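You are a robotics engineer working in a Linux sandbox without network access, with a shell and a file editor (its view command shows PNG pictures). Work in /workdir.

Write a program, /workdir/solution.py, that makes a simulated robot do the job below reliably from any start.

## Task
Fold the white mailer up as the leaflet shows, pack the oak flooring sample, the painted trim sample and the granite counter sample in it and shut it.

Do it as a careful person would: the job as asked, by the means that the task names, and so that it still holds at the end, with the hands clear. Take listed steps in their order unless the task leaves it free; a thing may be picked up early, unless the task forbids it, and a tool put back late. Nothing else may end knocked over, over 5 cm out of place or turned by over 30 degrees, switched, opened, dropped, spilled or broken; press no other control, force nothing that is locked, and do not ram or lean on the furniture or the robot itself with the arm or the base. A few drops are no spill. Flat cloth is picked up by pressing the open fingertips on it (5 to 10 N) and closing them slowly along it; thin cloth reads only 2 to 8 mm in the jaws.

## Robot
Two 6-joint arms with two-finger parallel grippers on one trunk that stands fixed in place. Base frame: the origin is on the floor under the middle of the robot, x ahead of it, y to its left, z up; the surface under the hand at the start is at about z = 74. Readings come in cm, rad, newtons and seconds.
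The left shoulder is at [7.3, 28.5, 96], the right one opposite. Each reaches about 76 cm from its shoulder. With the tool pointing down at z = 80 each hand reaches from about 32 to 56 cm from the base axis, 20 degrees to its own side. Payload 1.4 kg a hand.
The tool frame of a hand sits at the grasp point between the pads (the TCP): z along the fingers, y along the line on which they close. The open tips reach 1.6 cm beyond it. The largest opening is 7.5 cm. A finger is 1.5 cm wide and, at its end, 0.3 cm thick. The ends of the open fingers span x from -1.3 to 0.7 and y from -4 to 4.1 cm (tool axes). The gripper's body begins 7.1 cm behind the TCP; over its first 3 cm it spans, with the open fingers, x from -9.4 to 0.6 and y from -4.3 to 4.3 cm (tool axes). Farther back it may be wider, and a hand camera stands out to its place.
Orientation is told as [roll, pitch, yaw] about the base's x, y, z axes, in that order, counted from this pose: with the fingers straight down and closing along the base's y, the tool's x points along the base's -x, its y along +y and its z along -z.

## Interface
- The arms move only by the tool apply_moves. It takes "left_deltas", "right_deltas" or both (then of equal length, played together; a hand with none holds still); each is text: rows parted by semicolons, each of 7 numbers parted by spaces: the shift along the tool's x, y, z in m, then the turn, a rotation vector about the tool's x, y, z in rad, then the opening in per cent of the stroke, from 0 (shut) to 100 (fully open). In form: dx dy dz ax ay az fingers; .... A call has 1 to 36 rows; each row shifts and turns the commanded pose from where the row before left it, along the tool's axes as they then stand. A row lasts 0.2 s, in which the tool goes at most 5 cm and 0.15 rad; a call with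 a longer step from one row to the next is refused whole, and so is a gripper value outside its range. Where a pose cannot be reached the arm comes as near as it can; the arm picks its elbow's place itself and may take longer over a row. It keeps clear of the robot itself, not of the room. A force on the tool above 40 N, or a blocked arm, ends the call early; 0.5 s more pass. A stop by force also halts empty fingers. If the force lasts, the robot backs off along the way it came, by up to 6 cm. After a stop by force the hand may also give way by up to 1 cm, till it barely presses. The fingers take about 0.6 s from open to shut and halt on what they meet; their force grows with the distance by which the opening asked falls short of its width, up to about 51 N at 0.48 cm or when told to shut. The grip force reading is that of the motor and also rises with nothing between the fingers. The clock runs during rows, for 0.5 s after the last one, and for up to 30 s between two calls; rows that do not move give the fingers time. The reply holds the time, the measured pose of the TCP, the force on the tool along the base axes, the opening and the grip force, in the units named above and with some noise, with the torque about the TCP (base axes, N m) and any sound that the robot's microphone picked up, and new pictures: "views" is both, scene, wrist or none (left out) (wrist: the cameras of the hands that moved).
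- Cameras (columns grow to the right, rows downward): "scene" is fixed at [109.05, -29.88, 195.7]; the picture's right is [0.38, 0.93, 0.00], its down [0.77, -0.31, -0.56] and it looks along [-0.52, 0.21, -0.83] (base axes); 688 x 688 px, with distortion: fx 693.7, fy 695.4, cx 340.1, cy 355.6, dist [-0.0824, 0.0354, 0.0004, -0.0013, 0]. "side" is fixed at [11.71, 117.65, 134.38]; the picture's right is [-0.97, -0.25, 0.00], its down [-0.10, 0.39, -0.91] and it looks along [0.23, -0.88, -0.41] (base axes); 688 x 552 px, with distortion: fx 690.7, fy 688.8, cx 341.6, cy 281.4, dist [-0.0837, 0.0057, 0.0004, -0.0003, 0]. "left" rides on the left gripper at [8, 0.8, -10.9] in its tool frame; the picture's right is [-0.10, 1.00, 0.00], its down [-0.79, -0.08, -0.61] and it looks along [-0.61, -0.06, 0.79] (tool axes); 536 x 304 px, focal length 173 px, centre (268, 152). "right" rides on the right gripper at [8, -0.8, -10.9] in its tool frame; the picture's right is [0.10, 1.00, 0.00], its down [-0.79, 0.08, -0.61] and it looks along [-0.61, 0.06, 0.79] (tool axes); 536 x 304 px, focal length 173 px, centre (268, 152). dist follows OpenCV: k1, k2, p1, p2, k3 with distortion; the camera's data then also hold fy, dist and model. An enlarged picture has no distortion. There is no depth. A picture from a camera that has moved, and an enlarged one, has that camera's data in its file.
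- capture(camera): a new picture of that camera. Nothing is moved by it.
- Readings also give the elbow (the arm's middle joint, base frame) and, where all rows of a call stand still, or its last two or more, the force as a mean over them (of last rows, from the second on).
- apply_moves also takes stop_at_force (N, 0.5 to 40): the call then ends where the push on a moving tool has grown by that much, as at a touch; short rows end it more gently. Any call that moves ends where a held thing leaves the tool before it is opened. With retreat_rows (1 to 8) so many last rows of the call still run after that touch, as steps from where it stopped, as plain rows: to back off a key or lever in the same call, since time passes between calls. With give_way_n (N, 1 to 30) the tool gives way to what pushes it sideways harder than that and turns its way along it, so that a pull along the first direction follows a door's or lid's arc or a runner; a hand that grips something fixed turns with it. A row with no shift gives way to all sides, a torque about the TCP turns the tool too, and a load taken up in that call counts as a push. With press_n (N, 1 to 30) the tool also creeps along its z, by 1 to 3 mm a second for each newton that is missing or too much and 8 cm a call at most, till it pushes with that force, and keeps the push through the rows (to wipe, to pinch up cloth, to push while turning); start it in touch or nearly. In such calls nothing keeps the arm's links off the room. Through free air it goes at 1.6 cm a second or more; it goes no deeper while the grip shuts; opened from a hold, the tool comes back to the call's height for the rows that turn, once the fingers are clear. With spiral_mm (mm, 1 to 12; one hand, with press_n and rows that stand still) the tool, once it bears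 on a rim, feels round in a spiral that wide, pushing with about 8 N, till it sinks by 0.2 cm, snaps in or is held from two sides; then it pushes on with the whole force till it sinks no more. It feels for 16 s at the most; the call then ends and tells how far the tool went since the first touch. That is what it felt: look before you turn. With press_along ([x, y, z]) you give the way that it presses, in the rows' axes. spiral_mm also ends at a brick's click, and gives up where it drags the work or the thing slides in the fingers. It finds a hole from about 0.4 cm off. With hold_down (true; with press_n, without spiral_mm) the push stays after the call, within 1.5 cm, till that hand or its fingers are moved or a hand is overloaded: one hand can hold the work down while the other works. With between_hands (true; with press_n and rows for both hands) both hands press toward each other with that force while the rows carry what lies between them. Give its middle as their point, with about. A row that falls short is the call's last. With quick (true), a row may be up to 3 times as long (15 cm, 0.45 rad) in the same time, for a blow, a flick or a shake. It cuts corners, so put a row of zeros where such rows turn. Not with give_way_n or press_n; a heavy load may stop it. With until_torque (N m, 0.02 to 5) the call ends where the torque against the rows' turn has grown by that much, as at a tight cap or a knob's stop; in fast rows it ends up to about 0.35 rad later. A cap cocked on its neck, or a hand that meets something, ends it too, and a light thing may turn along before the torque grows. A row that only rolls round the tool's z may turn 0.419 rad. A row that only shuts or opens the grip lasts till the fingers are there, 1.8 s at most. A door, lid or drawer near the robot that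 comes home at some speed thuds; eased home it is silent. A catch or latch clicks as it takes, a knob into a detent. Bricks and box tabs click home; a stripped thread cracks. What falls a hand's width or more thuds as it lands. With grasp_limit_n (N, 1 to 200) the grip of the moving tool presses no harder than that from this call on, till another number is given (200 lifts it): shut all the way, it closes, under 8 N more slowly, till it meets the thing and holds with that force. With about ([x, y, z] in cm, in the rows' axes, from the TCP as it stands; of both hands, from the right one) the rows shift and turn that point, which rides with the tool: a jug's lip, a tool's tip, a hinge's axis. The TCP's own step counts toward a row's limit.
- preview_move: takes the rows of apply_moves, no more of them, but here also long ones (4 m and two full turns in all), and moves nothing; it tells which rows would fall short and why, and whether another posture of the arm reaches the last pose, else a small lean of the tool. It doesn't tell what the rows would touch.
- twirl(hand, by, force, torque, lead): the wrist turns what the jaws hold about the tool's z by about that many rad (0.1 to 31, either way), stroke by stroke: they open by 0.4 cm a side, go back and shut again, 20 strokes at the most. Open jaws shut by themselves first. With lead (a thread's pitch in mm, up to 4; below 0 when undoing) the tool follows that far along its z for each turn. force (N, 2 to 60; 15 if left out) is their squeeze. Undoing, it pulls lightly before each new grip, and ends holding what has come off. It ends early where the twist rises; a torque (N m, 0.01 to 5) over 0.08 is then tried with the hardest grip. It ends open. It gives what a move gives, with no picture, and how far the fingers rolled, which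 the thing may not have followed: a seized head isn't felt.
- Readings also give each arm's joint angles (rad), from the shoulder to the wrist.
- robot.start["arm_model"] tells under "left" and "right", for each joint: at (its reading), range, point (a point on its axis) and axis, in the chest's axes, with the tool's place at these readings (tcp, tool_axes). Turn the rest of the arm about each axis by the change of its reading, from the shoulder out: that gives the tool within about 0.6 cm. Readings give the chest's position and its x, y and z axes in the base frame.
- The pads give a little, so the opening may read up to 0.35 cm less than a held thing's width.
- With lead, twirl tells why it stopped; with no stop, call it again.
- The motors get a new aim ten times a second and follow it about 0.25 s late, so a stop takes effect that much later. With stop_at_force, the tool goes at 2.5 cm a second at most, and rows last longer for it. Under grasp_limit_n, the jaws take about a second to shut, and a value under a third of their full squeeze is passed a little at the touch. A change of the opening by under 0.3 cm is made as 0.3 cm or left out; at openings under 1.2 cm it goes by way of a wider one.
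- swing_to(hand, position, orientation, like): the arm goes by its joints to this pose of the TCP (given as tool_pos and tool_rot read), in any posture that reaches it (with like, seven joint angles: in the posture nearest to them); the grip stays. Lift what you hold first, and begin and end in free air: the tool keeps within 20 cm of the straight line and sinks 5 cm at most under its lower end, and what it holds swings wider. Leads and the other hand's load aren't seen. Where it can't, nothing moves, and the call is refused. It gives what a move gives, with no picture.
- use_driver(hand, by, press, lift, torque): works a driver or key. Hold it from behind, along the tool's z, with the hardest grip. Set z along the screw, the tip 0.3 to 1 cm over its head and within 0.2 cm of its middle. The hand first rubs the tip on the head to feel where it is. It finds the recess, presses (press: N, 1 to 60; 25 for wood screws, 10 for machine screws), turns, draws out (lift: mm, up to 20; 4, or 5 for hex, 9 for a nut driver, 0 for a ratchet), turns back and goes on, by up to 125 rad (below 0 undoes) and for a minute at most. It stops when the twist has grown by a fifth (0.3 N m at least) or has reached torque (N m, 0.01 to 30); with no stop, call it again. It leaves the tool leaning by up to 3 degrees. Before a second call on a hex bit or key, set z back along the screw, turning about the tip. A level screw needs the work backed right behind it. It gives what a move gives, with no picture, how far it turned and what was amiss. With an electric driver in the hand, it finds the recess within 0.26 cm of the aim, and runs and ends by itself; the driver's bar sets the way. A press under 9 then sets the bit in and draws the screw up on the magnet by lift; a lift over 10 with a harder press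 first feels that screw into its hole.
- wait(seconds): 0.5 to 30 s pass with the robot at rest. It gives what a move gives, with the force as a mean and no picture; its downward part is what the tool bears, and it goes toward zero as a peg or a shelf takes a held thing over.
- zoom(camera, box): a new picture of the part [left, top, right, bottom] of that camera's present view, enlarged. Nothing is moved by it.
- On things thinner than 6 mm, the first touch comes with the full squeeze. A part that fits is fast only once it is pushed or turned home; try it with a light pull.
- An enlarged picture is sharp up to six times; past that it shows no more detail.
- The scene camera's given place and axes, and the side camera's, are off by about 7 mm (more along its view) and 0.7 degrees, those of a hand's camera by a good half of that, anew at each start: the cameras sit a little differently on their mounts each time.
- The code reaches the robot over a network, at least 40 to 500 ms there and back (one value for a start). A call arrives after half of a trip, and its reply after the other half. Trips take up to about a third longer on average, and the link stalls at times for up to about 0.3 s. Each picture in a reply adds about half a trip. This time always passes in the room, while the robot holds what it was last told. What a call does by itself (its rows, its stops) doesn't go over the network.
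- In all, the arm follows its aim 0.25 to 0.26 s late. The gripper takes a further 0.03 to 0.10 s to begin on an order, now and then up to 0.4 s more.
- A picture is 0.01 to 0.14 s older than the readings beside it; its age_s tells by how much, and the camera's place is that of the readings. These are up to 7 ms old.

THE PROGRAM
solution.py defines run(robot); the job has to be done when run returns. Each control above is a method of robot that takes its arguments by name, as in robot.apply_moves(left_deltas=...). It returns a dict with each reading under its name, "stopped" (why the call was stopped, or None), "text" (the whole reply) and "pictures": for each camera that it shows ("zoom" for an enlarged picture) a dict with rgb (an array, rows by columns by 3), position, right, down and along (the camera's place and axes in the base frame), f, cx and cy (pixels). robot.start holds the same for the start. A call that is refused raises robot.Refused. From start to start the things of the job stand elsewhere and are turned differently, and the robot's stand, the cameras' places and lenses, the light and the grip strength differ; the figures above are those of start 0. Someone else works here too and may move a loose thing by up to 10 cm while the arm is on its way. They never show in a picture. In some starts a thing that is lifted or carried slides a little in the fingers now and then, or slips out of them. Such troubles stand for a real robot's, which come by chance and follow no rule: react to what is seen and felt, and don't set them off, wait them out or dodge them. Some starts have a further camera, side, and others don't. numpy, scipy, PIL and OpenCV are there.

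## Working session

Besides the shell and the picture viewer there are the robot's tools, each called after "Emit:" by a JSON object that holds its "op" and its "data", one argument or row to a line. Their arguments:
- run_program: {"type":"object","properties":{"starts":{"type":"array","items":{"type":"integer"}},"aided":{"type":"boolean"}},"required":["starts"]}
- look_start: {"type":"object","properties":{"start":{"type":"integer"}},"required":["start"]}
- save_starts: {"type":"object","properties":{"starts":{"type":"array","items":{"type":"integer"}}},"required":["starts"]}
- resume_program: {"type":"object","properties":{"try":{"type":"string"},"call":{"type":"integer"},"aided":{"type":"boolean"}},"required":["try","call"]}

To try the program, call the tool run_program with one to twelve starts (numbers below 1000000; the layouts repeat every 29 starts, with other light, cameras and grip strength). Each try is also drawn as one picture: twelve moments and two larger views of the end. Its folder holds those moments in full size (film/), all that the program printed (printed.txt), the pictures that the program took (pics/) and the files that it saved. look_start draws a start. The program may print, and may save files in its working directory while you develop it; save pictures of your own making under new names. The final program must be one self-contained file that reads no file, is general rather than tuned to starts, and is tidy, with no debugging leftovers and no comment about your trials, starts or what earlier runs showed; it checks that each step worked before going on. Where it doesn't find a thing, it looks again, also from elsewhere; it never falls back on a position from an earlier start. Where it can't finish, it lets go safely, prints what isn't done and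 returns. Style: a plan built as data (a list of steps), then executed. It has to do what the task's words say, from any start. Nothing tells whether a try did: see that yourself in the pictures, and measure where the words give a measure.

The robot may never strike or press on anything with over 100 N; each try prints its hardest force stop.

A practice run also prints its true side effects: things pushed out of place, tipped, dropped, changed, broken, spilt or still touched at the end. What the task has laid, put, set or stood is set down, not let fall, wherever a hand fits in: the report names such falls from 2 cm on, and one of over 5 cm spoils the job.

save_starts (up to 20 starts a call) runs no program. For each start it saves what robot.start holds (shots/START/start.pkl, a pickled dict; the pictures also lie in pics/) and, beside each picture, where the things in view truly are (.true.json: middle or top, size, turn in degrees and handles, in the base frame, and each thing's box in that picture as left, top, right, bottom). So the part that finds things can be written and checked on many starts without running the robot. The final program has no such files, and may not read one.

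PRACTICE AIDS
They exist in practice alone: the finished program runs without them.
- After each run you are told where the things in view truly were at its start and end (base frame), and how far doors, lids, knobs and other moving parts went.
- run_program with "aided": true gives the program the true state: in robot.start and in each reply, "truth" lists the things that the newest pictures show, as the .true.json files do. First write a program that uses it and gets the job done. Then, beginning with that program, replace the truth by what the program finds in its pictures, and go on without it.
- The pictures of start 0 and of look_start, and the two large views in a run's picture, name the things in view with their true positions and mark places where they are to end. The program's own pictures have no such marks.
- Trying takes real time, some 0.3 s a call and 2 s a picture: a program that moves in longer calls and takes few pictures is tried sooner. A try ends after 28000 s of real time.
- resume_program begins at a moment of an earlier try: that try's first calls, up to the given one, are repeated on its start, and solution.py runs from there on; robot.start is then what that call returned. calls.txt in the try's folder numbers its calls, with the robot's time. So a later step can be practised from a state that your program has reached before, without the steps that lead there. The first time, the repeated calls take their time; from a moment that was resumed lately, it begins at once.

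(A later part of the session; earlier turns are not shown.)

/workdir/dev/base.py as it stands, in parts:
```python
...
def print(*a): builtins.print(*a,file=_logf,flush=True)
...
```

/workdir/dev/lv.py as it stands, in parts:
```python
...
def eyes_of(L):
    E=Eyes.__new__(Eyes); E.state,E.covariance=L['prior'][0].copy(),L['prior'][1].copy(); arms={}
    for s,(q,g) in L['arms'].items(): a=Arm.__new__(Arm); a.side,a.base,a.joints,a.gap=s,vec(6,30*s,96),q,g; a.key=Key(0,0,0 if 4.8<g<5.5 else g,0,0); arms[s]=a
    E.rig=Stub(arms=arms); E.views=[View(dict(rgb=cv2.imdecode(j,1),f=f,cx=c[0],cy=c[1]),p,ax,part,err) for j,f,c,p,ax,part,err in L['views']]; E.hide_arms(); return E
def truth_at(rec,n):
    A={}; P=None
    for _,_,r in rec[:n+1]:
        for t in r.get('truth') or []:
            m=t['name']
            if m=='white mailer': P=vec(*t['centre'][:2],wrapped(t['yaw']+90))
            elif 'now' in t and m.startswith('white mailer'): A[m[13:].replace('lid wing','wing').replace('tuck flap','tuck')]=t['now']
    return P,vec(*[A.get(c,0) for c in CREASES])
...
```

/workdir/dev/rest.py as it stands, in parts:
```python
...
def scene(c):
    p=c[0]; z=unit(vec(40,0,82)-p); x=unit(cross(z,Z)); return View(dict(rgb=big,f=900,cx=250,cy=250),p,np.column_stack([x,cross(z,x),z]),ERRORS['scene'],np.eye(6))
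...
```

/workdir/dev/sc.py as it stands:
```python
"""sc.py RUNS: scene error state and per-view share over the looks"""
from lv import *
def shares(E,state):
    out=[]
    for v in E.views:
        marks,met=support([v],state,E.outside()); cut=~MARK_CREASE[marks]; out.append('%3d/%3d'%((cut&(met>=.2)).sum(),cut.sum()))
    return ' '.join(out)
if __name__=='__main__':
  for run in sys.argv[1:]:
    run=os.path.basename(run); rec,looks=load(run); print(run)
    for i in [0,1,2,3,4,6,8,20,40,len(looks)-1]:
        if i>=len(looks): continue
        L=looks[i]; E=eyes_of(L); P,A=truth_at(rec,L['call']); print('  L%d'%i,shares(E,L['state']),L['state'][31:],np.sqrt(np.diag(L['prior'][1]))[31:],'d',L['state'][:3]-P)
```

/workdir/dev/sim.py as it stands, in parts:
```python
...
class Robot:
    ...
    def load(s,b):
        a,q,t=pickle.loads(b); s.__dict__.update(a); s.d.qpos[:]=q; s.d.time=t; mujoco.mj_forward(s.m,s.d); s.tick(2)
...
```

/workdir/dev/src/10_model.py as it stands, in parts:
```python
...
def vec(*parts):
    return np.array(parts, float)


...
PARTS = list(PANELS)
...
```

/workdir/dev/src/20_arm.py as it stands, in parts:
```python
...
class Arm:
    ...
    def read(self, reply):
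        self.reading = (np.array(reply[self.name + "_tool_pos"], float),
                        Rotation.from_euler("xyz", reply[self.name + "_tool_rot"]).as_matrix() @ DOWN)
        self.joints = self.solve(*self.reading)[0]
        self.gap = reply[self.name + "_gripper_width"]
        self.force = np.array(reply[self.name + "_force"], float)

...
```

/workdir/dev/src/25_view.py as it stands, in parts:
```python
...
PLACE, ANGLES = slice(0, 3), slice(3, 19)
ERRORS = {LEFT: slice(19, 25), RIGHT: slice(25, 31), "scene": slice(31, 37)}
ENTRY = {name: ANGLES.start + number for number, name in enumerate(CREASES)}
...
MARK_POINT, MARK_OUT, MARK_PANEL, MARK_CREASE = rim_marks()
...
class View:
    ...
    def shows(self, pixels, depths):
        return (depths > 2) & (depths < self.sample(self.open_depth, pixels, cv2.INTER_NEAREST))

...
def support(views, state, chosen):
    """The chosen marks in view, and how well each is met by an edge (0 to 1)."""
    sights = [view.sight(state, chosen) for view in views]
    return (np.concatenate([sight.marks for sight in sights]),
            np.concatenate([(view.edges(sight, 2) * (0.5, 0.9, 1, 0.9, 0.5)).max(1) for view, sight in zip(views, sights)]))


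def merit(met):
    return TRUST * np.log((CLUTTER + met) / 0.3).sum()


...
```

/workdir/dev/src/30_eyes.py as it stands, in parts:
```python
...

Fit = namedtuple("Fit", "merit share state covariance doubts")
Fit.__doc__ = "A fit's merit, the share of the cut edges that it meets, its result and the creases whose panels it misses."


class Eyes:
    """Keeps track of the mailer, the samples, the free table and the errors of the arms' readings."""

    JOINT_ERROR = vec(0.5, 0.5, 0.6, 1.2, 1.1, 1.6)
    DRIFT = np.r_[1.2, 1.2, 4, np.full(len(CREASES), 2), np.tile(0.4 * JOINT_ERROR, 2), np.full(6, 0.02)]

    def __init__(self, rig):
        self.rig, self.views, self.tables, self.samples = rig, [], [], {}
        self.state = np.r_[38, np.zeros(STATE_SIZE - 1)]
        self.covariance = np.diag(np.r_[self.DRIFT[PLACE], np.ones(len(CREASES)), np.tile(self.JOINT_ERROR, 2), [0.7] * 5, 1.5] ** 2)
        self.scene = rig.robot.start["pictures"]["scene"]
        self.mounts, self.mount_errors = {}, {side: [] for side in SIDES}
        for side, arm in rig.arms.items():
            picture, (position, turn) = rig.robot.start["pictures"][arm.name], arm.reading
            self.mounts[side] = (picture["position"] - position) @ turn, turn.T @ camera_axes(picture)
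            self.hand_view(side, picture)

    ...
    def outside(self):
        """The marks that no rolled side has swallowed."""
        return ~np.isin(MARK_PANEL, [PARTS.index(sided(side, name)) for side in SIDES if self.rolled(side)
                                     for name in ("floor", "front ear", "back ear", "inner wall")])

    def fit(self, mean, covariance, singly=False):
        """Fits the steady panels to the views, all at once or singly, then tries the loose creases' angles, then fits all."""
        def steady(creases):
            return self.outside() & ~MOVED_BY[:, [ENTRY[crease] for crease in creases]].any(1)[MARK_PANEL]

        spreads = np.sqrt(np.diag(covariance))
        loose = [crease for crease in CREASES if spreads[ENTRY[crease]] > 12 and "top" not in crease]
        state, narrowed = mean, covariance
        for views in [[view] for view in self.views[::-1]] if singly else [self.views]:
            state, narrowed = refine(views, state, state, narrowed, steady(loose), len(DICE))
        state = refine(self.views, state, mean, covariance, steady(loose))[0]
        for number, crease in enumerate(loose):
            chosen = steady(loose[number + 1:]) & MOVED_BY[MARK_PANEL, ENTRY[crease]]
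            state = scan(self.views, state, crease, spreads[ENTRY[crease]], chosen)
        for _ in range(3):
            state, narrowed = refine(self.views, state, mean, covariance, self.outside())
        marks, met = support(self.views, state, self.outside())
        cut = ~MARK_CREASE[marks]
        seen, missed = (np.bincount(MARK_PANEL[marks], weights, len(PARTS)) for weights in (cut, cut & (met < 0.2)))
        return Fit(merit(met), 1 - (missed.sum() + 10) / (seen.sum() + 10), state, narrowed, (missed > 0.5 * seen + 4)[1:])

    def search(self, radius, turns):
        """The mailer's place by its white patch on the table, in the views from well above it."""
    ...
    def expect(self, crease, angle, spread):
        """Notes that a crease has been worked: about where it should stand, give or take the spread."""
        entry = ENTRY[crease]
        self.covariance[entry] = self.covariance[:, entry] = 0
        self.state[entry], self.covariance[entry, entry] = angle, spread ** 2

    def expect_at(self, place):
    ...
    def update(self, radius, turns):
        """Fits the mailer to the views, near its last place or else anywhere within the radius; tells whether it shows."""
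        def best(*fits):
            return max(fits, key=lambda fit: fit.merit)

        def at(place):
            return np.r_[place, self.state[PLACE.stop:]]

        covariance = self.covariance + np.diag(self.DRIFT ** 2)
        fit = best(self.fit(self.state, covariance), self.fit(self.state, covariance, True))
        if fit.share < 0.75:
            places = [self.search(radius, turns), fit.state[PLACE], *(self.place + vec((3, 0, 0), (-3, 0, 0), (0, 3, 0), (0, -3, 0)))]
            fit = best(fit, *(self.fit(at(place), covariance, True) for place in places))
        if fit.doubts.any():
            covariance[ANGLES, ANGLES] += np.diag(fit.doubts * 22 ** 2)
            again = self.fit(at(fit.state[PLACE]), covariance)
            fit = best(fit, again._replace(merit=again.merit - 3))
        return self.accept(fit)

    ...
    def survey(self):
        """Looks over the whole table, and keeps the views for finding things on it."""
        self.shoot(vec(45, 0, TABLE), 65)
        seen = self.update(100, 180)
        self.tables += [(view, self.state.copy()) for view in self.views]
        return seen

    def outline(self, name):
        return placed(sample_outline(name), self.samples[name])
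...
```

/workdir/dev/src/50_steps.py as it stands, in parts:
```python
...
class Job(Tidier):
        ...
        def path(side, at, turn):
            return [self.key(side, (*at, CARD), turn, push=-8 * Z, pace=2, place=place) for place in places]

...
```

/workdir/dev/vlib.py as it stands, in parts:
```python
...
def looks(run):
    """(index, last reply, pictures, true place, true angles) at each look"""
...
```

```bash
cd /workdir/dev; python3 - <<'E'
p='src/30_eyes.py'; s=open(p).read()
s=s.replace('''Fit = namedtuple("Fit", "merit share state covariance doubts")
Fit.__doc__ = "A fit's merit, the share of the cut edges that it meets, its result and the creases whose panels it misses."
''','''Fit = namedtuple("Fit", "merit share state covariance doubts at_odds")
Fit.__doc__ = """A fit's merit, the share of the cut edges that it meets, its result,
the creases whose panels it misses and whether it misses most of what one of the views shows."""
''')
s=s.replace('''    JOINT_ERROR = vec(0.5, 0.5, 0.6, 1.2, 1.1, 1.6)
''','''    JOINT_ERROR, SCENE_ERROR = vec(0.5, 0.5, 0.6, 1.2, 1.1, 1.6), vec(0.7, 0.7, 0.7, 0.7, 0.7, 1.5)
''')
s=s.replace("np.tile(self.JOINT_ERROR, 2), [0.7] * 5, 1.5] ** 2)","np.tile(self.JOINT_ERROR, 2), self.SCENE_ERROR] ** 2)")
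s=s.replace('''    def fit(self, mean, covariance, singly=False):
        """Fits the steady panels to the views, all at once or singly, then tries the loose creases' angles, then fits all."""''','''    def fit(self, mean, covariance, *groups):
        """Fits the steady panels to one group of views after another, then tries the loose creases' angles, then fits all."""''')
s=s.replace("for views in [[view] for view in self.views[::-1]] if singly else [self.views]:","for views in groups or [self.views]:")
s=s.replace('''        marks, met = support(self.views, state, self.outside())
        cut = ~MARK_CREASE[marks]
        seen, missed = (np.bincount(MARK_PANEL[marks], weights, len(PARTS)) for weights in (cut, cut & (met < 0.2)))
        return Fit(merit(met), 1 - (missed.sum() + 10) / (seen.sum() + 10), state, narrowed, (missed > 0.5 * seen + 4)[1:])
''','''        supports = [support([view], state, self.outside()) for view in self.views]
        seen, missed = (np.array([np.bincount(MARK_PANEL[marks], ~MARK_CREASE[marks] & (met < least), len(PARTS)) for marks, met in supports])
                        for least in (2, 0.2))
        return Fit(sum(merit(met) for _, met in supports), 1 - (missed.sum() + 10) / (seen.sum() + 10), state, narrowed,
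                   (missed.sum(0) > 0.5 * seen.sum(0) + 4)[1:], any(missed.sum(1) > 0.45 * seen.sum(1) + 10))
''')
s=s.replace('''        covariance = self.covariance + np.diag(self.DRIFT ** 2)
        fit = best(self.fit(self.state, covariance), self.fit(self.state, covariance, True))
        if fit.share < 0.75:
            places = [self.search(radius, turns), fit.state[PLACE], *(self.place + vec((3, 0, 0), (-3, 0, 0), (0, 3, 0), (0, -3, 0)))]
            fit = best(fit, *(self.fit(at(place), covariance, True) for place in places))
''','''        *hands, scene = self.views
        covariance, singly = self.covariance + np.diag(self.DRIFT ** 2), [[view] for view in self.views[::-1]]
        fit = best(self.fit(self.state, covariance), self.fit(self.state, covariance, *singly))
        if fit.share < 0.75:
            places = [self.search(radius, turns), fit.state[PLACE], *(self.place + vec((3, 0, 0), (-3, 0, 0), (0, 3, 0), (0, -3, 0)))]
            fit = best(fit, *(self.fit(at(place), covariance, *singly) for place in places))
        if fit.at_odds:
            unaligned = [forgotten(at(place), covariance, scene.part, 0, 1.5 * self.SCENE_ERROR) for place in (self.place, fit.state[PLACE])]
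            anew = best(*(self.fit(*prior, hands, [scene]) for prior in unaligned))
            fit = best(fit, anew._replace(merit=anew.merit - 10))
''')
s=s.replace('''        entry = ENTRY[crease]
        self.covariance[entry] = self.covariance[:, entry] = 0
        self.state[entry], self.covariance[entry, entry] = angle, spread ** 2
''','''        self.state, self.covariance = forgotten(self.state, self.covariance, slice(ENTRY[crease], ENTRY[crease] + 1), angle, [spread])
''')
s=s.replace('''Fit = namedtuple(''','''def forgotten(state, covariance, part, mean, spreads):
    """The state and its covariance with all that was learnt of one part put aside for a new guess."""
    state, covariance = state.copy(), covariance.copy()
    covariance[part] = covariance[:, part] = 0
    state[part], covariance[part, part] = mean, np.diag(np.square(spreads))
    return state, covariance


Fit = namedtuple(''')
s=s.replace('''        self.tables += [(view, self.state.copy()) for view in self.views]
''','''        self.tables += [(view, self.state.copy()) for view in self.views]
        for _, state in self.tables:
            state[ERRORS["scene"]] = self.state[ERRORS["scene"]]
''')
open(p,'w').write(s)
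E
cat > sc2.py <<'E'
"""sc2.py RUN L...: redo the update from the recorded prior"""
from sc import *
run=sys.argv[1]; rec,looks=load(run)
for i in map(int,sys.argv[2:]):
    L=looks[i]; E=eyes_of(L); P,A=truth_at(rec,L['call']); t=time.process_time(); ok=E.update(*L['args'])
    print('  L%d'%i,shares(E,L['state']),'->',shares(E,E.state),ok,E.state[31:],'d',E.state[:3]-P,'cpu %.1f'%(time.process_time()-t))
E
python3 sc2.py 054_start137 0 1 2 3 4 5 6 8 20 34 40 47 51
```

```text
  L0 253/282 295/315  45/136 -> 252/283 296/314 175/182 True [0.08 0.36 0.28 0.96 0.04 0.46] d [ 0.14  0.4  -0.13] cpu 0.7
  L1 223/261 236/266  57/316 -> 222/260 238/266 314/325 True [-0.12  0.56 -0.43  1.29 -0.02  0.21] d [-0.61  0.38  0.11] cpu 2.8
  L2 225/264 179/193  39/320 -> 223/264 179/194 326/327 True [-0.09  0.22  0.04  1.41 -0.18  0.28] d [-0.12  0.49  0.04] cpu 2.0
  L3  41/212  47/126 323/325 -> 221/264  78/ 95 323/325 True [-0.18  0.3  -0.11  1.2  -0.26  0.23] d [-0.08  0.58  0.08] cpu 1.4
  L4  47/174  30/178 260/262 ->  12/174  25/178 258/261 False [ 0.45 -1.13  0.73 -0.59 -0.72  1.27] d [4.86 0.32 0.69] cpu 1.3
  L5  36/188  25/207 290/301 ->  11/193  22/206 291/301 False [ 0.45 -1.13  0.73 -0.59 -0.72  1.27] d [4.86 0.32 0.69] cpu 1.7
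  L6 274/311 300/319  39/168 -> 275/311 301/319 163/173 True [-0.06  0.6  -0.07  0.69  0.06  0.23] d [-0.15  0.62 -0.09] cpu 2.7
  L8 173/176 179/181  39/257 -> 173/176 179/181 229/231 True [-0.16  0.66  0.15  0.83 -0.03  0.02] d [-0.54  0.82 -0.35] cpu 1.0
  L20 131/142 114/120  73/254 -> 136/145 111/120 196/224 True [-0.33  0.36 -0.51  1.81 -0.19  0.  ] d [-0.87  0.51  0.55] cpu 0.9
  L34  52/ 62 101/142  46/161 ->  54/ 61 111/142 153/187 True [-0.07  0.5   0.11  1.56  0.12 -0.2 ] d [-0.91  0.55 -0.13] cpu 0.9
  L40  80/103 104/113  14/ 50 ->  80/104 107/113 101/141 True [0.16 1.07 0.03 0.97 0.42 0.78] d [-0.92  0.64 -0.06] cpu 2.1
  L47  18/ 19  22/ 31  27/ 89 ->  18/ 19  23/ 31  71/107 True [ 0.14  0.56  0.37  0.37  0.49 -0.92] d [-0.11  0.82 -0.81] cpu 0.7
  L51   0/  0 131/153  10/ 38 ->   0/  0 131/153  11/ 38 True [ 0.53 -1.33  1.07 -1.31 -0.47  1.24] d [-0.83  0.73  0.68] cpu 0.6
```

```bash
cd /workdir/dev; nproc; cat > sc3.py <<'E'
"""sc3.py RUNS: redo every update; report those where the re-alignment was tried"""
from sc import *
import multiprocessing as mp
def one(run):
    cv2.setNumThreads(1)
    run=os.path.basename(run); rec,looks=load(run); out=[]; n=0
    for i,L in enumerate(looks):
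        E=eyes_of(L); E.state=L['state'].copy()
        sup=[support([v],L['state'],E.outside()) for v in E.views]
        if not any((~MARK_CREASE[m]&(e<.2)).sum()>.4*(~MARK_CREASE[m]).sum()+8 for m,e in sup): continue
        n+=1; E=eyes_of(L); P,A=truth_at(rec,L['call']); t=time.process_time(); ok=E.update(*L['args'])
        if np.abs(E.state[31:]-L['prior'][0][31:]).max()>.4 and i>3: out.append('  L%d %s '%(i,L['tag'])+shares(E,L['state'])+' -> '+shares(E,E.state)+' %s %s -> %s d %s'%(ok,L['state'][31:],E.state[31:],E.state[:3]-P))
    return '\n'.join(['%s %d of %d at odds'%(run,n,len(looks))]+out)
with mp.Pool(4) as p:
    for r in p.imap(one,sys.argv[1:]): print(r)
E
OMP_NUM_THREADS=1 OPENBLAS_NUM_THREADS=1 timeout 550 python3 sc3.py $(ls -d ../runs/054_start1* ../runs/047_start1* | grep -v 137 | grep -v png)
```

```text
2
047_start119 0 of 75 at odds
047_start120 1 of 71 at odds
047_start121 0 of 64 at odds
047_start122 0 of 72 at odds
047_start123 0 of 66 at odds
047_start124 1 of 80 at odds
047_start125 0 of 73 at odds
047_start126 0 of 68 at odds
047_start127 1 of 42 at odds
047_start128 0 of 68 at odds
047_start129 0 of 70 at odds
047_start130 0 of 78 at odds
054_start131 0 of 73 at odds
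054_start132 4 of 83 at odds
054_start133 1 of 69 at odds
054_start134 1 of 70 at odds
  L9 fold_back_ear   9/ 69 168/173 172/176 ->  74/ 78 167/173 171/176 True [-0.02  0.35  0.6  -0.7  -1.07  1.64] -> [ 0.01  0.13 -0.19 -0.02 -0.6   1.14] d [-0.22 -0.49 -0.55]
054_start136 0 of 76 at odds
054_start138 0 of 69 at odds
054_start139 0 of 66 at odds
054_start140 0 of 67 at odds
054_start141 0 of 68 at odds
054_start142 0 of 68 at odds
054_start143 0 of 71 at odds
```

```bash
cd /workdir/dev; sed -n '/== shut the lid call/,$p' ../runs/054_start132/log.txt | cut -c1-220; cat ld.py; sed -n 1,120p src/20_arm.py
```

```text
== shut the lid call 335 t497
  L62 c339 t500 reach<lower_lid q0.80 [39.3  0.2 -5.2] d [-0.2 -0.2 -0.2]
  L63 c344 t504 lower_lid<shut_lid q0.74 [38.8  0.2 -2.1] d [-0.1 -0.2 -1.1] lid=18(18) tuck=126(126)
  L64 c348 t507 lower_lid<shut_lid q0.73 [38.1  0.1 -0.9] d [ 0.  -0.4 -0.9] lid=36(37) tuck=134(135) lw=90(88)
     call 349 stopped in row 4 (left hand): the held thing left the tool; the commanded pose is now the measured one
     call 350 stopped in row 1 (left hand): the held thing left the tool; the commanded pose is now the measured one
     call 351 stopped in row 1 (left hand): the held thing left the tool; the commanded pose is now the measured one
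  TROUBLE stopped in row 1 (left hand): the held thing left the tool; the commanded pose is now the measured one @ shut_lid>lower_lid>move>move>move>move call 351 | l tip [-1.9  4.9 10.8] gap 3.29 F [-1.3  0.6  0.2] | r 
     call 352 every row is in reach
     call 354 every row is in reach
  L65 c358 t517 back_off q0.81 [38.   0.2 -3. ] d [-0.2 -0.2  0. ] tuck=82(81)
== shut the lid attempt 1 call 358 t517
  L66 c362 t521 reach<lower_lid q0.79 [38.   0.2 -2.9] d [-0.2 -0.2  0.1]
  L67 c367 t526 lower_lid<shut_lid q0.64 [36.7  1.  -2. ] d [-1.5  0.6  1. ] lid=42(49) tuck=111(103)
  L68 c371 t530 lower_lid<shut_lid q0.70 [38.   0.3 -3.4] d [-0.2 -0.1 -0.4] fw=83(90) lid=55(56)
  L69 c375 t533 lower_lid<shut_lid q0.61 [39.3 -0.8 -6.7] d [-0.2 -0.1 -0.7] lid=71(72) tuck=122(81)
  L70 c382 t555 shut_lid q0.89 [40.  -1.2 -8.5] d [-0.1 -0.2 -0.5] fw=91 lid=53 tuck=65 low=96(90)
  TROUBLE the lid springs up @ shut_lid call 382 | l tip [-17.2  35.1  16. ] gap 7.50 F [ 0.3  1.  -0.2] | r tip [-6.3 38.  16.7] gap 7.29 F [ 0.2  0.7 -2.9]
     call 383 every row is in reach
     call 385 every row is in reach
  L71 c389 t561 back_off q0.88 [40.  -1.1 -8.5] d [-0.1 -0.1 -0.5]
== shut the lid attempt 2 call 389 t561
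  L72 c393 t567 reach<lower_lid q0.80 [39.9 -1.1 -8.4] d [-0.2 -0.1 -0.4]
  L73 c398 t572 lower_lid<shut_lid q0.39 LOST [40.2 -1.2 -8.3] d [-0.8  0.   2.7] lid=29(60) tuck=123(80) low=114(90)
  L74 c402 t575 lower_lid<shut_lid q0.53 LOST [ 41.1  -1.3 -12.5] d [ 0.  -0.1 -0.5] lid=63(66) low=94(90)
  L75 c406 t578 lower_lid<shut_lid q0.75 [ 41.1  -1.3 -12.7] d [-0.  -0.1 -0.7] fw=97(91) lid=76(78)
  L76 c413 t599 shut_lid q0.91 [ 41.4  -1.4 -14. ] d [-0.1 -0.1 -0. ] lid=53 tuck=65 cpu 2.8
  TROUBLE the lid springs up @ shut_lid call 413 | l tip [-20.   33.3  16.2] gap 7.50 F [0.9 0.4 0.1] | r tip [-2.4 38.5 16.4] gap 7.38 F [0.3 0.4 0.5]
     call 414 every row is in reach
     call 416 every row is in reach
  L77 c420 t607 back_off q0.89 [ 41.4  -1.4 -14.2] d [-0.1 -0.1 -0.2]
== shut the lid attempt 3 call 420 t607
  L78 c424 t613 reach<lower_lid q0.80 [ 41.4  -1.4 -14.1] d [-0.1 -0.1 -0.1]
  L79 c429 t619 lower_lid<shut_lid q0.47 LOST [ 41.9  -1.8 -19.1] d [-0.7 -0.3 -1.1] fw=91(91) lid=18(58) tuck=113(82) lwt=86(90)
  L80 c433 t624 lower_lid<shut_lid q0.53 LOST [ 41.9  -1.4 -18.5] d [-0.8  0.2 -0.5] lid=57(65) tuck=120(82)
  L81 c437 t628 lower_lid<shut_lid q0.67 [ 42.6  -1.9 -18.5] d [-0.1 -0.3 -0.5] fw=97(91) lid=75(76) tuck=129(81)
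  L82 c444 t650 shut_lid q0.82 [ 42.8  -1.9 -21.4] d [-0.4 -0.1 -0.4] lid=56 tuck=69
  TROUBLE the lid springs up @ shut_lid call 444 | l tip [-23.7  30.8  16.5] gap 7.50 F [2.1 1.  0.1] | r tip [ 2.8 38.5 16.2] gap 7.38 F [-1.1  0.3 -0.3]
== let go call 444 t650
     call 445 every row is in reach
     call 447 every row is in reach
END t658 calls 448
"""ld.py RUNS: truth of lid, tuck, wings, front wall per call of the lid step"""
from lv import *
import re
for run in sys.argv[1:]:
    rec,looks=load(run); L=open('/workdir/runs/%s/log.txt'%run).read()
    m=re.search(r'== shut the lid call (\d+)',L)
    if not m: continue
    o=[]
    for n in range(int(m.group(1))-1,len(rec)):
        name,kw,r=rec[n]
        if name!='apply_moves': continue
        T={t['name'].replace('white mailer ',''):t.get('now') for t in r.get('truth') or []}
        if 'lid' in T: o.append('t%.0f %.1f/%s'%(r['t']%100,T['lid'],'%.0f'%T['tuck flap'] if 'tuck flap' in T else '-'))
    print(run[-8:],' | '.join(o))
# ---------------------------------------------------------------- the arms

DOWN = np.diag([-1.0, 1.0, -1.0])
FINGERTIP = vec(0, 0, 1.6)
FULL_GAP = 7.5

Key = namedtuple("Key", "position turn gap push pace lever", defaults=[FINGERTIP])
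Key.__doc__ = "A TCP pose, the jaws' gap, the force to exert, the cm per row on the way and the tool's point that exerts it."


class Arm:
    """Kinematics and joint springs of one arm, and what it was last told."""

    UPPER, FORE, KINK, WRIST, TOOL = 26.4, 25.224, 0.2402, 7.41, vec(4.43, 0, 16.61)
    LOW = vec(-2.58, -1.535, 0.035, -1.535, -1.535, -2.059)
    HIGH = vec(2.58, 2.059, 3.054, 1.535, 1.535, 2.059)
    STIFFNESS = vec(7000, 6900, 6300, 1570, 1280, 1120)
    FRICTION = vec(22, 50, 46, 10, 9, 5)

    def __init__(self, side, reply):
        self.side, self.name, self.base = side, NAME[side], vec(6, 30 * side, 96)
        self.offset = np.zeros(6)
        self.trim = np.zeros(6)
        self.lead = np.zeros(6)
        self.adrift = False
        self.read(reply)
        self.take_over(self.gap)
        if np.linalg.norm(rotvec(self.told[1] @ DOWN)) < 0.04:
            self.told = (self.told[0], DOWN)

    def read(self, reply):
        self.reading = (np.array(reply[self.name + "_tool_pos"], float),
                        Rotation.from_euler("xyz", reply[self.name + "_tool_rot"]).as_matrix() @ DOWN)
        self.joints = self.solve(*self.reading)[0]
        self.gap = reply[self.name + "_gripper_width"]
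        self.force = np.array(reply[self.name + "_force"], float)

    @property
    def loaded(self):
        """Whether the jaws are shut on something as wide as a sample."""
        return bool(self.key.gap < 1 and self.gap > 4)

    def take_over(self, gap):
        """Goes on from where the arm stands."""
        self.told = self.reading
        self.key = Key(*self.pose(), gap, np.zeros(3), 3)
        self.aim = self.joints + self.offset

    def fall_back(self, before, after, lack):
        """Goes on from a row that ended short by so many cm and rad."""
        (position, turn), self.key, self.aim = after
        shift, spin = (capped(back, most) for back, most in zip((before[0][0] - position, rotvec(turn.T @ before[0][1])), lack))
        self.told, self.adrift = (position + shift, turn @ rotation(spin)), True

    def pose(self):
        return self.chain(self.joints + self.offset)[:2]

    def chain(self, q):
        """The TCP's position and turn, and a point on each joint's axis with that axis."""
        out = vec(np.cos(q[0]), np.sin(q[0]), 0)
        across = vec(-out[1], out[0], 0)

        def ray(angle):
            return np.sin(angle) * out + np.cos(angle) * Z

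        shoulder = self.base + 2 * out
        elbow = shoulder + self.UPPER * ray(q[1])
        pitch = elbow + self.FORE * ray(q[1] + q[2] - self.KINK)
        link, yaw_axis = ray(q[1:4].sum()), ray(q[1:4].sum() + np.pi / 2)
        wrist = pitch + self.WRIST * link
        z = np.cos(q[4]) * link + np.sin(q[4]) * cross(yaw_axis, link)
        x = np.cos(q[5]) * yaw_axis + np.sin(q[5]) * cross(z, yaw_axis)
        turn = np.column_stack([x, cross(z, x), z])
        return (wrist + turn @ self.TOOL, turn, np.array([self.base, shoulder, elbow, pitch, wrist, wrist]),
                np.array([Z, across, across, across, yaw_axis, z]))

    def solve(self, position, turn):
        """The joint angles of a pose, and by how many rad they keep off the nearest limit."""
        wrist, z = position - turn @ self.TOOL - self.base, turn[:, 2]
        swing = np.arctan2(wrist[1], wrist[0])
        out = vec(np.cos(swing), np.sin(swing), 0)
        yaw = -np.arcsin(np.clip(z @ vec(-out[1], out[0], 0), -1, 1))
        dip = np.arctan2(z @ out, z[2]) % (2 * np.pi)
        yaw_axis = np.cos(dip) * out - np.sin(dip) * Z
        roll = np.arctan2(turn[:, 0] @ cross(z, yaw_axis), turn[:, 0] @ yaw_axis)
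        far, high = wrist @ out - 2 - self.WRIST * np.sin(dip), wrist[2] - self.WRIST * np.cos(dip)
        span = np.hypot(far, high)
        bend = np.arccos(np.clip((span ** 2 - self.UPPER ** 2 - self.FORE ** 2) / (2 * self.UPPER * self.FORE), -1, 1))
        lift = np.arctan2(far, high) - np.arctan2(self.FORE * np.sin(bend), self.UPPER + self.FORE * np.cos(bend))
        q = vec(swing, lift, bend + self.KINK, dip - lift - bend - self.KINK, yaw, roll)
        return q, min((q - self.LOW).min(), (self.HIGH - q).min(), (self.UPPER + self.FORE - span) / 10)

    def torques(self, q, key):
        position, turn, points, axes = self.chain(q)
        return np.cross(axes, position + turn @ key.lever - points) @ key.push

    def row(self, key):
        """The row that brings the true hand to the key, allowing for soft joints and their friction."""
        q = self.solve(key.position, key.turn)[0]
        slack = self.FRICTION / self.STIFFNESS
        self.lead = np.clip(self.lead + q - self.aim, -slack, slack)
        order = q - self.offset + self.trim + self.lead + self.torques(q, key) / self.STIFFNESS
        position, turn = self.chain(np.clip(order, self.LOW + 0.01, self.HIGH - 0.01))[:2]
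        shift, spin = self.told[1].T @ (position - self.told[0]), rotvec(self.told[1].T @ turn)
        shift, spin = np.round(capped(shift / 100, 0.049), 5), np.round(capped(spin, 0.148), 5)
        self.told = (self.told[0] + self.told[1] @ shift * 100, self.told[1] @ rotation(spin))
        self.key, self.aim = key, q
        return " ".join("%.5f" % v for v in (*shift, *spin)) + " %.1f" % min(100, 100 * key.gap / FULL_GAP)

    def between(self, keys):
        """One key for each row on straight lines through the keys."""
        rows, last = [], self.key
        for key in keys:
            spin = rotvec(last.turn.T @ key.turn)
            count = int(max(1, *np.ceil([np.linalg.norm(key.position - last.position) / key.pace - 1e-6,
                                         np.linalg.norm(spin) / 0.13, np.linalg.norm(key.push - last.push) / 6,
                                         abs(key.gap - last.gap) / 2.6])))
            for share in np.arange(1, count + 1) / count:
                position, gap, push = (a + (b - a) * share for a, b in (
                    (last.position, key.position), (last.gap, key.gap), (last.push, key.push)))
```

```bash
cd /workdir/dev; sed -n 1,395p src/50_steps.py
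```

```text
# ---------------------------------------------------------------- the steps

HANDLE = 56


class Job(Tidier):
    """Each step goes on from the state that it finds, and ends by checking its result."""

    def __init__(self, robot):
        super().__init__(robot)
        self.locked = set()

    def lay_out_blank(self, slack=2.5):
        """Has the flat blank at the place for the folding, with room round it."""
        if self.attempt > 1:
            self.locate(*SAMPLES)
            self.make_room()
        for go in range(7):
            if apart(self.eyes.place, self.work) < (1 + go / 8 if go else slack):
                return
            self.slide_blank()
        raise Trouble("the blank does not follow the fingers")

    def slide_blank(self):
        """Drags the blank by a fingertip on each side."""
        def path(side, at, turn):
            return [self.key(side, (*at, CARD), turn, push=-8 * Z, pace=2, place=place) for place in places]

        def stance(side):
            stances = [((along, 13), tool(heading, lean)) for along in (0, 4, -4) for heading, lean in ((-65, 10), (-90, 10), (-40, 25))]
            return max(stances, key=lambda choice: min(1, self.ease(side, *path(side, *choice)[::len(places) - 1])))

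        count = 3 + int(apart(self.eyes.place, self.work) / 1.2)
        places = way(self.eyes.place, self.work, count)
        stances = {side: stance(side) for side in SIDES}
        self.reach({side: self.press_keys(side, *stances[side], 8)[0] for side in SIDES})
        places, paths = way(self.eyes.place, self.work, count), {}
        for side in SIDES:
            keys = path(side, *stances[side])
            pulled = [key._replace(push=key.push + 6.5 * unit(key.position - last.position + 1e-6)) for last, key in zip(keys, keys[1:])]
            eased = keys[-1]._replace(push=np.zeros(3))
            paths[side] = [*self.press_keys(side, *stances[side], 8)[1:], *pulled, pulled[-1], eased, eased,
                           eased._replace(position=eased.position + 5 * Z)]
        self.rig.move(paths)
        self.eyes.expect_at(0.25 * places[0] + 0.75 * self.work)
        self.look()

    def fold_back_ear(self, side):
        """Lifts a back ear and lays it over, so that it comes to rest upright."""
        self.lay_out_blank()
        if self.eyes.angle("back ear", side) < 26:
            self.lift_edge(side, (8.4 - 0.5 * (self.attempt % 3), 9), 4.85, 90)
            self.look(side, back_ear=(35, 22))
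            require(self.eyes.angle("back ear", side) > 26, "the ear stays down")
        turn, hinge = tool(0, 12, 25), vec(8.4, 9, 0.15)
        self.arrive(side, self.key(side, hinge + (0, 6, 6), turn), 7)
        self.move(side, self.key(side, hinge + (0, 6, 1), turn, pace=2),
                  *self.crease(side, hinge, Y, Z, 3.6, turn, 30, 172, 1.6, 2, 1.2), self.key(side, hinge + (0, 0, 8), turn))
        self.look(side, back_ear=(78, 22))
        require(self.eyes.angle("back ear", side) > 72, "the ear springs back")

    def lift_inner_wall(self, side):
        if self.eyes.inner_rise(side) < 25:
            self.lay_out_blank()
            self.lift_edge(side, (0, 16.9), 6.9, 102)
            self.look(side, wall_top=(18, 8), inner_wall=(23, 20))
            require(self.eyes.inner_rise(side) > 25, "the inner wall stays down")

    def flap_key(self, side, angle, along, gap, pitch=0, slide=0, **more):
        """The key with the jaws on an inner wall that stands at an angle, with the floor tipped about its front crease."""
        tip, hinge = about(Y, -pitch), vec(-5.4, 0, 0.15)
        at = vec(2, 16.9 + along * cos(angle), 0.4 + along * sin(angle))
        return self.key(side, hinge + tip @ (at - hinge) + slide * X, tip @ tool(0, 0, 90 - angle), gap, **more)

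    def take_inner_wall(self, side):
        def by_edge(beyond, **more):
            return self.key(side, edge - beyond * turn[:, 2], turn, 4.5, **more)

        rise, turn = max(self.eyes.inner_rise(side), 33), tool(0, 0, 90 - HANDLE)
        edge = vec(2, 16.9 + 6.9 * cos(rise), 0.3 + 6.9 * sin(rise))
        self.arrive(side, by_edge(3), 11)
        self.move(side, by_edge(-1.6, pace=1.6), self.flap_key(side, HANDLE, 3.2, 4.5, pace=1),
                  *[self.flap_key(side, HANDLE, 2.4, 0)] * 3, self.flap_key(side, HANDLE, 2.4, 0, push=-2 * Z), grasp_limit_n=60)
        require(self.arms[side].gap > 0.12, "the inner wall is not in the jaws")

    def crease_front_wall(self):
        """Tips the floor forward by a side flap, so that the table bends the front wall."""
        side = SIDES[self.attempt % 4 < 2]
        self.lift_inner_wall(side)
        self.lay_out_blank()
        self.take_inner_wall(side)
        self.travel({-side: self.rest_key(-side)})
        most = 49.4 - self.eyes.place[0]
        keys = [self.flap_key(side, HANDLE, 2.4, 0, pitch, min(most, 3 * sin(2 * pitch) + 33 * (1 - cos(pitch))), push=-3 * Z, pace=1.8)
                for pitch in np.linspace(0, 72, 13)]
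        ending = [self.flap_key(side, 42, along, gap, 0, 0.7) for along, gap in ((2.4, 0), (2.4, 3), (2.4, 3), (9.5, 3))]
        self.move(side, *keys, *keys[-1:] * 7, *keys[::-1], *ending)
        self.eyes.expect_at(self.eyes.place + (0.7, 0, 0))
        self.look(side, front_wall=(27, 14), wall_top=(12, 8), inner_wall=(28, 13))
        require(self.eyes.angle("front wall") > 20, "the front wall stays down")

    def wall_key(self, side, height, gap, **more):
        """The key with the jaws over the upright front wall's top edge."""
        return self.key(side, (-5.4, 5.3, height), tool(-90, 41), gap, **more)

    def stand_front_wall(self):
        """Bends the front wall well past upright with the near finger's pad, so that it stays standing."""
        def key(angle, shift=(0, 0, 0), force=3, pace=1.4):
            ray, onward = vec(-cos(angle), 0, sin(angle)), vec(sin(angle), 0, cos(angle))
            at = vec(-5.4, 5, 0.15) + (7.06 * ray - 2 * Z if angle < 90 else 5.06 * ray) - 0.15 * onward + shift
            return self.key(LEFT, at, tool(-90, 30), np.interp(angle, (45, 110), (7, 3.2)), -1,
                            push=force * (onward - np.interp(angle, (40, 70), (1, 0)) * ray), pace=pace)

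        if self.eyes.angle("front wall") < 20:
            self.crease_front_wall()
        self.lay_out_blank()
        start = max(self.eyes.angle("front wall"), 27)
        self.arrive(LEFT, key(start, (-1.3, 0, 6), 0, 3), 10, ((4.2, 4), tool(-10, 5, 24), 21))
        self.move(LEFT, key(start, (-1.3, 0, 0), 0, 2), key(start, force=0), *map(key, np.linspace(start, 145, 8)), *[key(145)] * 3)
        on_ears = self.tip(LEFT, -1)[2]
        for force in range(14, 32, 2):
            self.move(LEFT, *[key(145)._replace(push=force * self.frame(LEFT)[0] @ vec(0.3, 0, -0.95))] * 3)
            if on_ears - self.tip(LEFT, -1)[2] > 1.1:
                break
        self.rig.wait(4)
        self.move(LEFT, key(145), key(145), key(130, force=0), key(100, force=0), self.wall_key(LEFT, 5.4, 5, pace=1.5))
        for side in SIDES:
            self.expect(side, front_ear=(-32, 18))
        self.look(front_wall=(88, 20))
        require(self.eyes.angle("front wall") > 86 - 3 * self.attempt, "the front wall springs back")

    def hold_front_wall(self, side):
        if self.holding(side, "front wall"):
            return
        if np.linalg.norm(self.arms[side].key.position - self.wall_key(side, 5.4, 5).position) > 1.5:
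            self.reach({side: self.wall_key(side, 10, 5)})
        self.move(side, self.wall_key(side, 5.4, 5, pace=2), *[self.wall_key(side, 5.4, 0)] * 2,
                  self.wall_key(side, 5.4, 0, push=-7 * Z), grasp_limit_n=40)
        self.note_hold(side, "front wall", 0.12, 0.6)
        self.expect(side, front_wall=(90, 3))

    def fold_front_ear(self, side):
        self.hold_front_wall(-side)
        turn, hinge = tool(-90, 46, 8), vec(-5.7, 9, 4.2)
        start = min(-42, self.eyes.angle("front ear", side))
        behind = hinge + about(Z, -start) @ vec(-2.3, 3.4, 0)
        self.reach({side: self.key(side, behind + 6 * Z, turn)})
        self.move(side, self.key(side, behind, turn, pace=2),
                  *self.crease(side, hinge, Y, X, 3.4, turn, start, 160, 2.0, 1.5), self.key(side, hinge + (3, 3, 6), turn))
        self.look(side, front_ear=(80, 25))
        require(self.eyes.angle("front ear", side) > 72, "the ear springs back")

    def take_back_ear(self, side):
        def key(gap, back=0, **more):
            wall, turn = self.eyes.angle("back wall"), tool(0, 5)
            at = vec(5.4, 9, 0.15) + about(Y, -wall) @ vec(4.2, 0, 2.3)
            return self.key(side, at - back * turn[:, 2], turn, gap, **more)

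        self.reach({side: key(4, 5)})
        self.move(side, key(4, 4), key(4, pace=1.5), key(0), key(0), grasp_limit_n=60)
        self.note_hold(side, "back ear", 0.12, 0.6)

    def swing_back_wall(self, side, goal):
        """Turns the back wall to an angle by the ear in the jaws."""
        def key(angle):
            turn = about(-axes[:, 1] * side, angle - wall)
            return Key(hinge + turn @ (held.position - hinge), turn @ held.turn, 0, -(3 + angle / 20) * Z, 1)

        wall, held, (axes, origin) = self.eyes.angle("back wall"), self.arms[side].key, self.frame(side)
        hinge = origin + axes @ vec(5.4, 0, 0.15)
        self.move(side, *map(key, np.linspace(wall, goal, 2 + int(abs(goal - wall) / 7))))
        self.look(back_wall=(goal, 5))

    def raise_back_wall(self):
        """Takes the back wall up hand over hand by its ears, and leaves the right hand holding it.

        It is held a little short of upright, which keeps the lid's wing out of the rising side's way.
        """
        if not self.holding(RIGHT, "back ear"):
            if not self.holding(LEFT, "back ear"):
                self.hold_front_wall(RIGHT)
                self.take_back_ear(LEFT)
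                self.swing_back_wall(LEFT, 48)
            self.take_back_ear(RIGHT)
            self.carry(SIDES, self.bench + 1.5 * X)
        if LEFT in self.holds:
            self.release(LEFT)
            self.move(LEFT, self.scoop_key(LEFT, 24, 12, 10, 48, pace=4))
        if abs(self.eyes.angle("back wall") - 86.5) > 3:
            self.swing_back_wall(RIGHT, 86)
        require(self.holding(RIGHT, "back ear") and abs(self.eyes.angle("back wall") - 86.5) < 4, "the back wall is not up")

    def scoop_key(self, side, y, z, lean, bank, gap=0, pace=1.2, **more):
        """The key with the inner finger's tip at a point of the side's cross-section."""
        return self.key(side, (0.8, y, z), about(X, -bank) @ tool(0, lean), gap, -1, pace=pace, **more)

    def raise_side(self, side):
        """Lifts the outer wall by the foot of the inner one, gets under it and pushes it upright."""
        def by_foot(angle):
            ray = vec(0, cos(angle), sin(angle))
            return self.scoop_key(side, *(vec(0, 9.33, 0.15) + 8.1 * ray)[1:], 10, 48, push=-3 * ray)

        if self.eyes.angle("outer wall", side) < 18:
            edge = 16.9 + 6.9 * cos(max(25, self.eyes.inner_rise(side)))
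            self.reach({side: self.scoop_key(side, edge + 2.5, 3.5, 10, 48)}, 10)
            self.move(side, self.scoop_key(side, edge + 1, 0.9, 10, 48), self.scoop_key(side, 18.6, 0.8, 10, 48),
                      *map(by_foot, (5, 15, 25, 35, 45, 55, 65, 65)),
                      self.scoop_key(side, 17.5, 5.5, 10, 48), self.scoop_key(side, 18, 1.3, 10, 50))
            self.look(side, outer_wall=(22, 13))
            require(self.eyes.angle("outer wall", side) > 12, "the side wall stays down")
        else:
            self.reach({side: self.scoop_key(side, 22, 3.5, 10, 48)}, 14)
            self.move(side, self.scoop_key(side, 18, 1.3, 10, 50))
        before = self.eyes.place
        self.move(side, *(self.scoop_key(side, *point) for point in (
            (15.2, 1, 10, 52), (14.7, 3.7, 16, 56), (13.6, 6.8, 24, 64, 3), (11.8, 10, 34, 64, 6.4),
            (8.8, 10.9, 42, 58, 7), (6, 10, 42, 50, 6.4))))
        self.look(side, outer_wall=(78, 25), wall_top=(self.eyes.angle("wall top", side) + 5, 8),
                  inner_wall=(self.eyes.angle("inner wall", side) + 15, 15))
        require(self.eyes.angle("outer wall", side) > 55 and apart(before, self.eyes.place) < 3, "the side wall has not come up")

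    def ridge_key(self, side, z, gap, force=0, **more):
        """The key with the jaws astride a rolled side and the palm toward its ridge."""
        return self.key(side, (1.5, 9, z), tool(0, 42), gap, push=-force * Z, **more)._replace(lever=vec(0.6, 0, -5.6))

    def seat_side(self, side):
        """Squeezes the inner wall over its slots and presses the ridge down in a light grip, till both tabs click home."""
        def press(gap, force, rows=1):
            return [self.ridge_key(side, 2.2, gap, force, pace=1)] * rows

        def home():
            return self.rig.clicks >= 2 * (len(self.locked) + 1)

        self.expect(side, outer_wall=(70, 20), wall_top=(45, 15), inner_wall=(85, 20))
        self.move(side, self.ridge_key(side, 3.2, 3, pace=1), *press(2.6, 4), grasp_limit_n=60)
        hardest = next((force for force in (27, 25, 23, 21) if self.rig.allows(side, *press(0, force + 1))), 19)
        for force, grip in ((4, 5), (12, 3), (0, 8), (18, 2), (8, 5), (15, 10)):
            self.move(side, *press(0, force, 7), grasp_limit_n=60)
            self.move(side, *press(0, force, 2), *press(0, hardest, 7), grasp_limit_n=grip)
            if not home():
                self.move(side, *press(1.4, hardest, 4))
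            if home():
                break
            self.move(side, *press(2.4, 19, 5), *press(2.4, 8), grasp_limit_n=60)
        require(home(), "the tabs do not click home")
        self.locked.add(side)
        self.move(side, *press(2, hardest, 4), *press(2, 12), *press(0, 12, 4), grasp_limit_n=25)
        self.note_hold(side, "side", 0.5, 1.5)

    def hold_side(self, side):
        if not self.holding(side, "side"):
            self.reach({side: self.ridge_key(side, 9, 3)}, 11)
            self.move(side, self.ridge_key(side, 3.5, 3, pace=1.5), *[self.ridge_key(side, 3.5, 0)] * 3,
                      self.ridge_key(side, 3.5, 0, 6), grasp_limit_n=25)
            self.note_hold(side, "side", 0.5, 1.5)

    def lock_side(self, side):
        """Rolls a side over both ears and locks it, while the other hand holds the mailer."""
        if side in self.locked:
            return
        if -side in self.locked:
            self.hold_side(-side)
        else:
            self.raise_back_wall()
        if apart(self.eyes.place, self.bench) > 4:
            self.carry((-side,), self.bench + X)
        self.raise_side(side)
        if not self.locked:
            self.swing_back_wall(RIGHT, self.eyes.angle("back wall") + 3.7)
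        self.move(side, *(self.scoop_key(side, y, z, 42, bank, gap) for y, z, bank, gap in (
            (4.8, 8.3, 34, 5.8), (4.4, 6.3, 16, 5.4), (5.2, 4.6, 5, 4.4))))
        self.look(side, outer_wall=(90, 5), wall_top=(27, 10), inner_wall=(100, 10))
        self.seat_side(side)
        self.look(side, outer_wall=(90, 2), wall_top=(87, 2), inner_wall=(93, 2), front_ear=(90, 2), back_ear=(90, 2))

    def place_box(self, slack=3):
        """Has the open box standing free, where both hands reach it."""
        if apart(self.eyes.place, self.bench) > slack:
            if not self.holds:
                self.hold_side(self.side_of(self.eyes.place))
            self.carry(list(self.holds), self.bench)
        if self.holds:
            self.release(*SIDES)
            self.look()
        require(min(self.eyes.angle("outer wall", side) for side in SIDES) > 75, "a side has come open")

    def lies_in_box(self, name):
        """Whether a sample that has left the jaws over the box is nowhere on the table."""
        return name in self.survey(name) or (np.abs(seen_from(self.eyes.place, self.eyes.samples[name])) < (6, 9)).all()

    def lay_in(self, name):
        grip = self.hover(name, PACKING_LEANS)
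        if grip is None:
            self.shift(name, self.needed_room())
            raise Trouble("the %s lies awkwardly" % name)
        require(apart(self.eyes.place, self.bench) < 4, "the box has been moved")
        beside = grip._replace(place=vec(*placed((-1, 20 * grip.side), self.eyes.place), self.eyes.place[2]))
        self.grasp(name, grip)
        self.convey(name, grip.side, *self.skim(grip, beside))
        self.rig.settle(grip.side)
        self.look()
        require(apart(self.eyes.place, self.bench) < 4, "the box has been moved")
        above, inside = (grip._replace(place=self.eyes.place, bank=bank) for bank in (16, 8))
        beside, gap = beside._replace(bank=16), SAMPLES[name].width + 0.5
        self.convey(name, grip.side, self.grip_key(beside, 9, 0))
        self.over_box = True
        self.convey(name, grip.side, self.grip_key(above, 9, 0), self.grip_key(above, 5, 0, pace=1.8))
        self.set_down(name, inside, CARD + THICKNESS * (len(SAMPLES) - len(self.eyes.samples)), gap)
        self.move(grip.side, self.grip_key(inside, 4.5, gap, pace=2), self.grip_key(above, 6.5, gap, pace=2),
                  self.grip_key(above, 9, gap), self.grip_key(beside, 9, gap))

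    def pack(self, name):
        """Lays a sample in the box, on top of those that are there."""
        self.place_box()
        if not (self.over_box and self.lies_in_box(name)):
            self.over_box = False
            self.lay_in(name)
        self.over_box = False
        del self.eyes.samples[name]

    def on_lid(self, tilt, bend, beyond, y):
        """A point on the tuck, or for `beyond` below 0 on the lid, with the lid tilted forward from upright."""
        angle = tilt + bend * (beyond > 0)
        hinge = vec(5.4, y, 7.2)
        return hinge + 10.39 * vec(-sin(tilt), 0, cos(tilt)) + beyond * vec(-sin(angle), 0, cos(angle))

    def lid_tilt(self):
        return self.eyes.angle("back wall") + self.eyes.angle("lid") - 90

    def hold_lid(self, side):
        """Clamps the lid's edge together with the flat wing beside it."""
        def clamp(tilt, y, gap, **more):
            return self.key(side, self.on_lid(tilt, 0, -6.3, y), about(Y, -tilt) @ tool(-89, 73), gap, **more)

        self.reach({side: clamp(self.lid_tilt(), 16, 5), -side: self.wing_key(-side, -15, 10, 1)}, 14)
        tilt = self.lid_tilt()
        self.move(side, clamp(tilt, 7.2, 5, pace=2), *[clamp(tilt, 7.2, 0)] * 3, clamp(0, 7.2, 0, push=-5 * Z), grasp_limit_n=200)
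        self.note_hold(side, "lid", 0.12, 0.6)
        self.look(lid=(0, 4))

    def wing_key(self, side, angle, radius, gap, **more):
        """The key with the jaws' front finger at an angle round a wing's hinge."""
        turn, height = tool(np.interp(angle, (60, 140), (-78, -89)), 70), np.interp(angle, (100, 150), (12.2, 11.4))
        return self.key(side, (5.4 - radius * sin(angle), 8.2 + radius * cos(angle), height), turn, gap, -1, **more)

    def watch_key(self, side):
        """The key from which a hand's camera sees the standing lid's flaps."""
        return self.key(side, (-1, 17, 21), tool(-75, 62), 6)

    def sweep(self, side, key, goals, force):
        """Pushes a flap of the lid from angle to angle, harder while the finger lags; a hand that holds the lid pushes back."""
        def braced(key):
            return held._replace(push=-key.push * (1, 1, 0.5), lever=held.turn.T @ (key.position - held.position))

        held, least, most, stage = self.arms[-side].key, 0.75 * force, 1.7 * force, 0
        for _ in range(len(goals) + 4):
            keys = [key(angle, force) for angle in (goals[stage] - 10, goals[stage])]
            self.rig.move({side: keys, **({-side: list(map(braced, keys))} if -side in self.holds else {})})
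            lag = (keys[-1].position - self.arms[side].pose()[0]) @ unit(keys[-1].push)
            force, stage = np.clip(force + 1.3 * lag, least, most), stage + (lag < 1)
            if stage == len(goals):
                break
        return {-side: [held]}

    def pinch_wing(self, side):
        """Sweeps a wing forward with one finger and squeezes it against the lid."""
        def key(angle, force):
            radius, gap = np.interp(angle, (60, 130), (4.3, 3.5)), np.interp(angle, (10, 35, 60, 85, 110, 130), (0, 2, 5, 6, 6, 5))
            return self.wing_key(side, angle, radius, gap, push=force * vec(-cos(angle), -sin(angle), 0), pace=1.2)

        if self.holding(side, "wing"):
            return
        start = self.wing_key(side, -15, 10, 1)
        if np.linalg.norm(self.arms[side].key.position - start.position) > 3:
            self.reach({side: start}, 14)
        behind = np.clip(self.eyes.angle("wing", side), -20, 0)
        self.move(side, self.wing_key(side, behind - 15, 8, 1), key(behind - 20, 0), key(5, 0))
        eased = self.sweep(side, key, (35, 65, 95, 125), 2.5)
        self.rig.move({side: [self.wing_key(side, 160, 3, 2.4, pace=1), *[self.wing_key(side, 174, 3, 0)] * 6], **eased}, grasp_limit_n=40)
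        self.note_hold(side, "wing", 0.4, 1.5)
        self.expect(side, wing=(172, 3), lid=(0, 4))

    def fold_tuck(self):
        """Sweeps the tuck forward and down with one finger and squeezes it against the lid, which the right hand holds."""
        def key(bend, radius, force=0, gap=None, aside=0, pace=1.4):
            turn = tool(np.interp(bend, (70, 130), (-80, -89)), 70)
            gap = np.interp(bend, (20, 80), (2, 6.6)) if gap is None else gap
            return self.key(LEFT, self.on_lid(0, bend, radius, aside + np.interp(bend, (100, 150), (3.6, 5.2))), turn, gap, -1,
                            push=force * vec(-cos(bend), 0, -sin(bend)), pace=pace)

        if not self.holding(RIGHT, "wing"):
            self.place_box(6)
            if self.eyes.angle("wing", LEFT) < 45:
                self.hold_lid(LEFT)
            self.pinch_wing(RIGHT)
```

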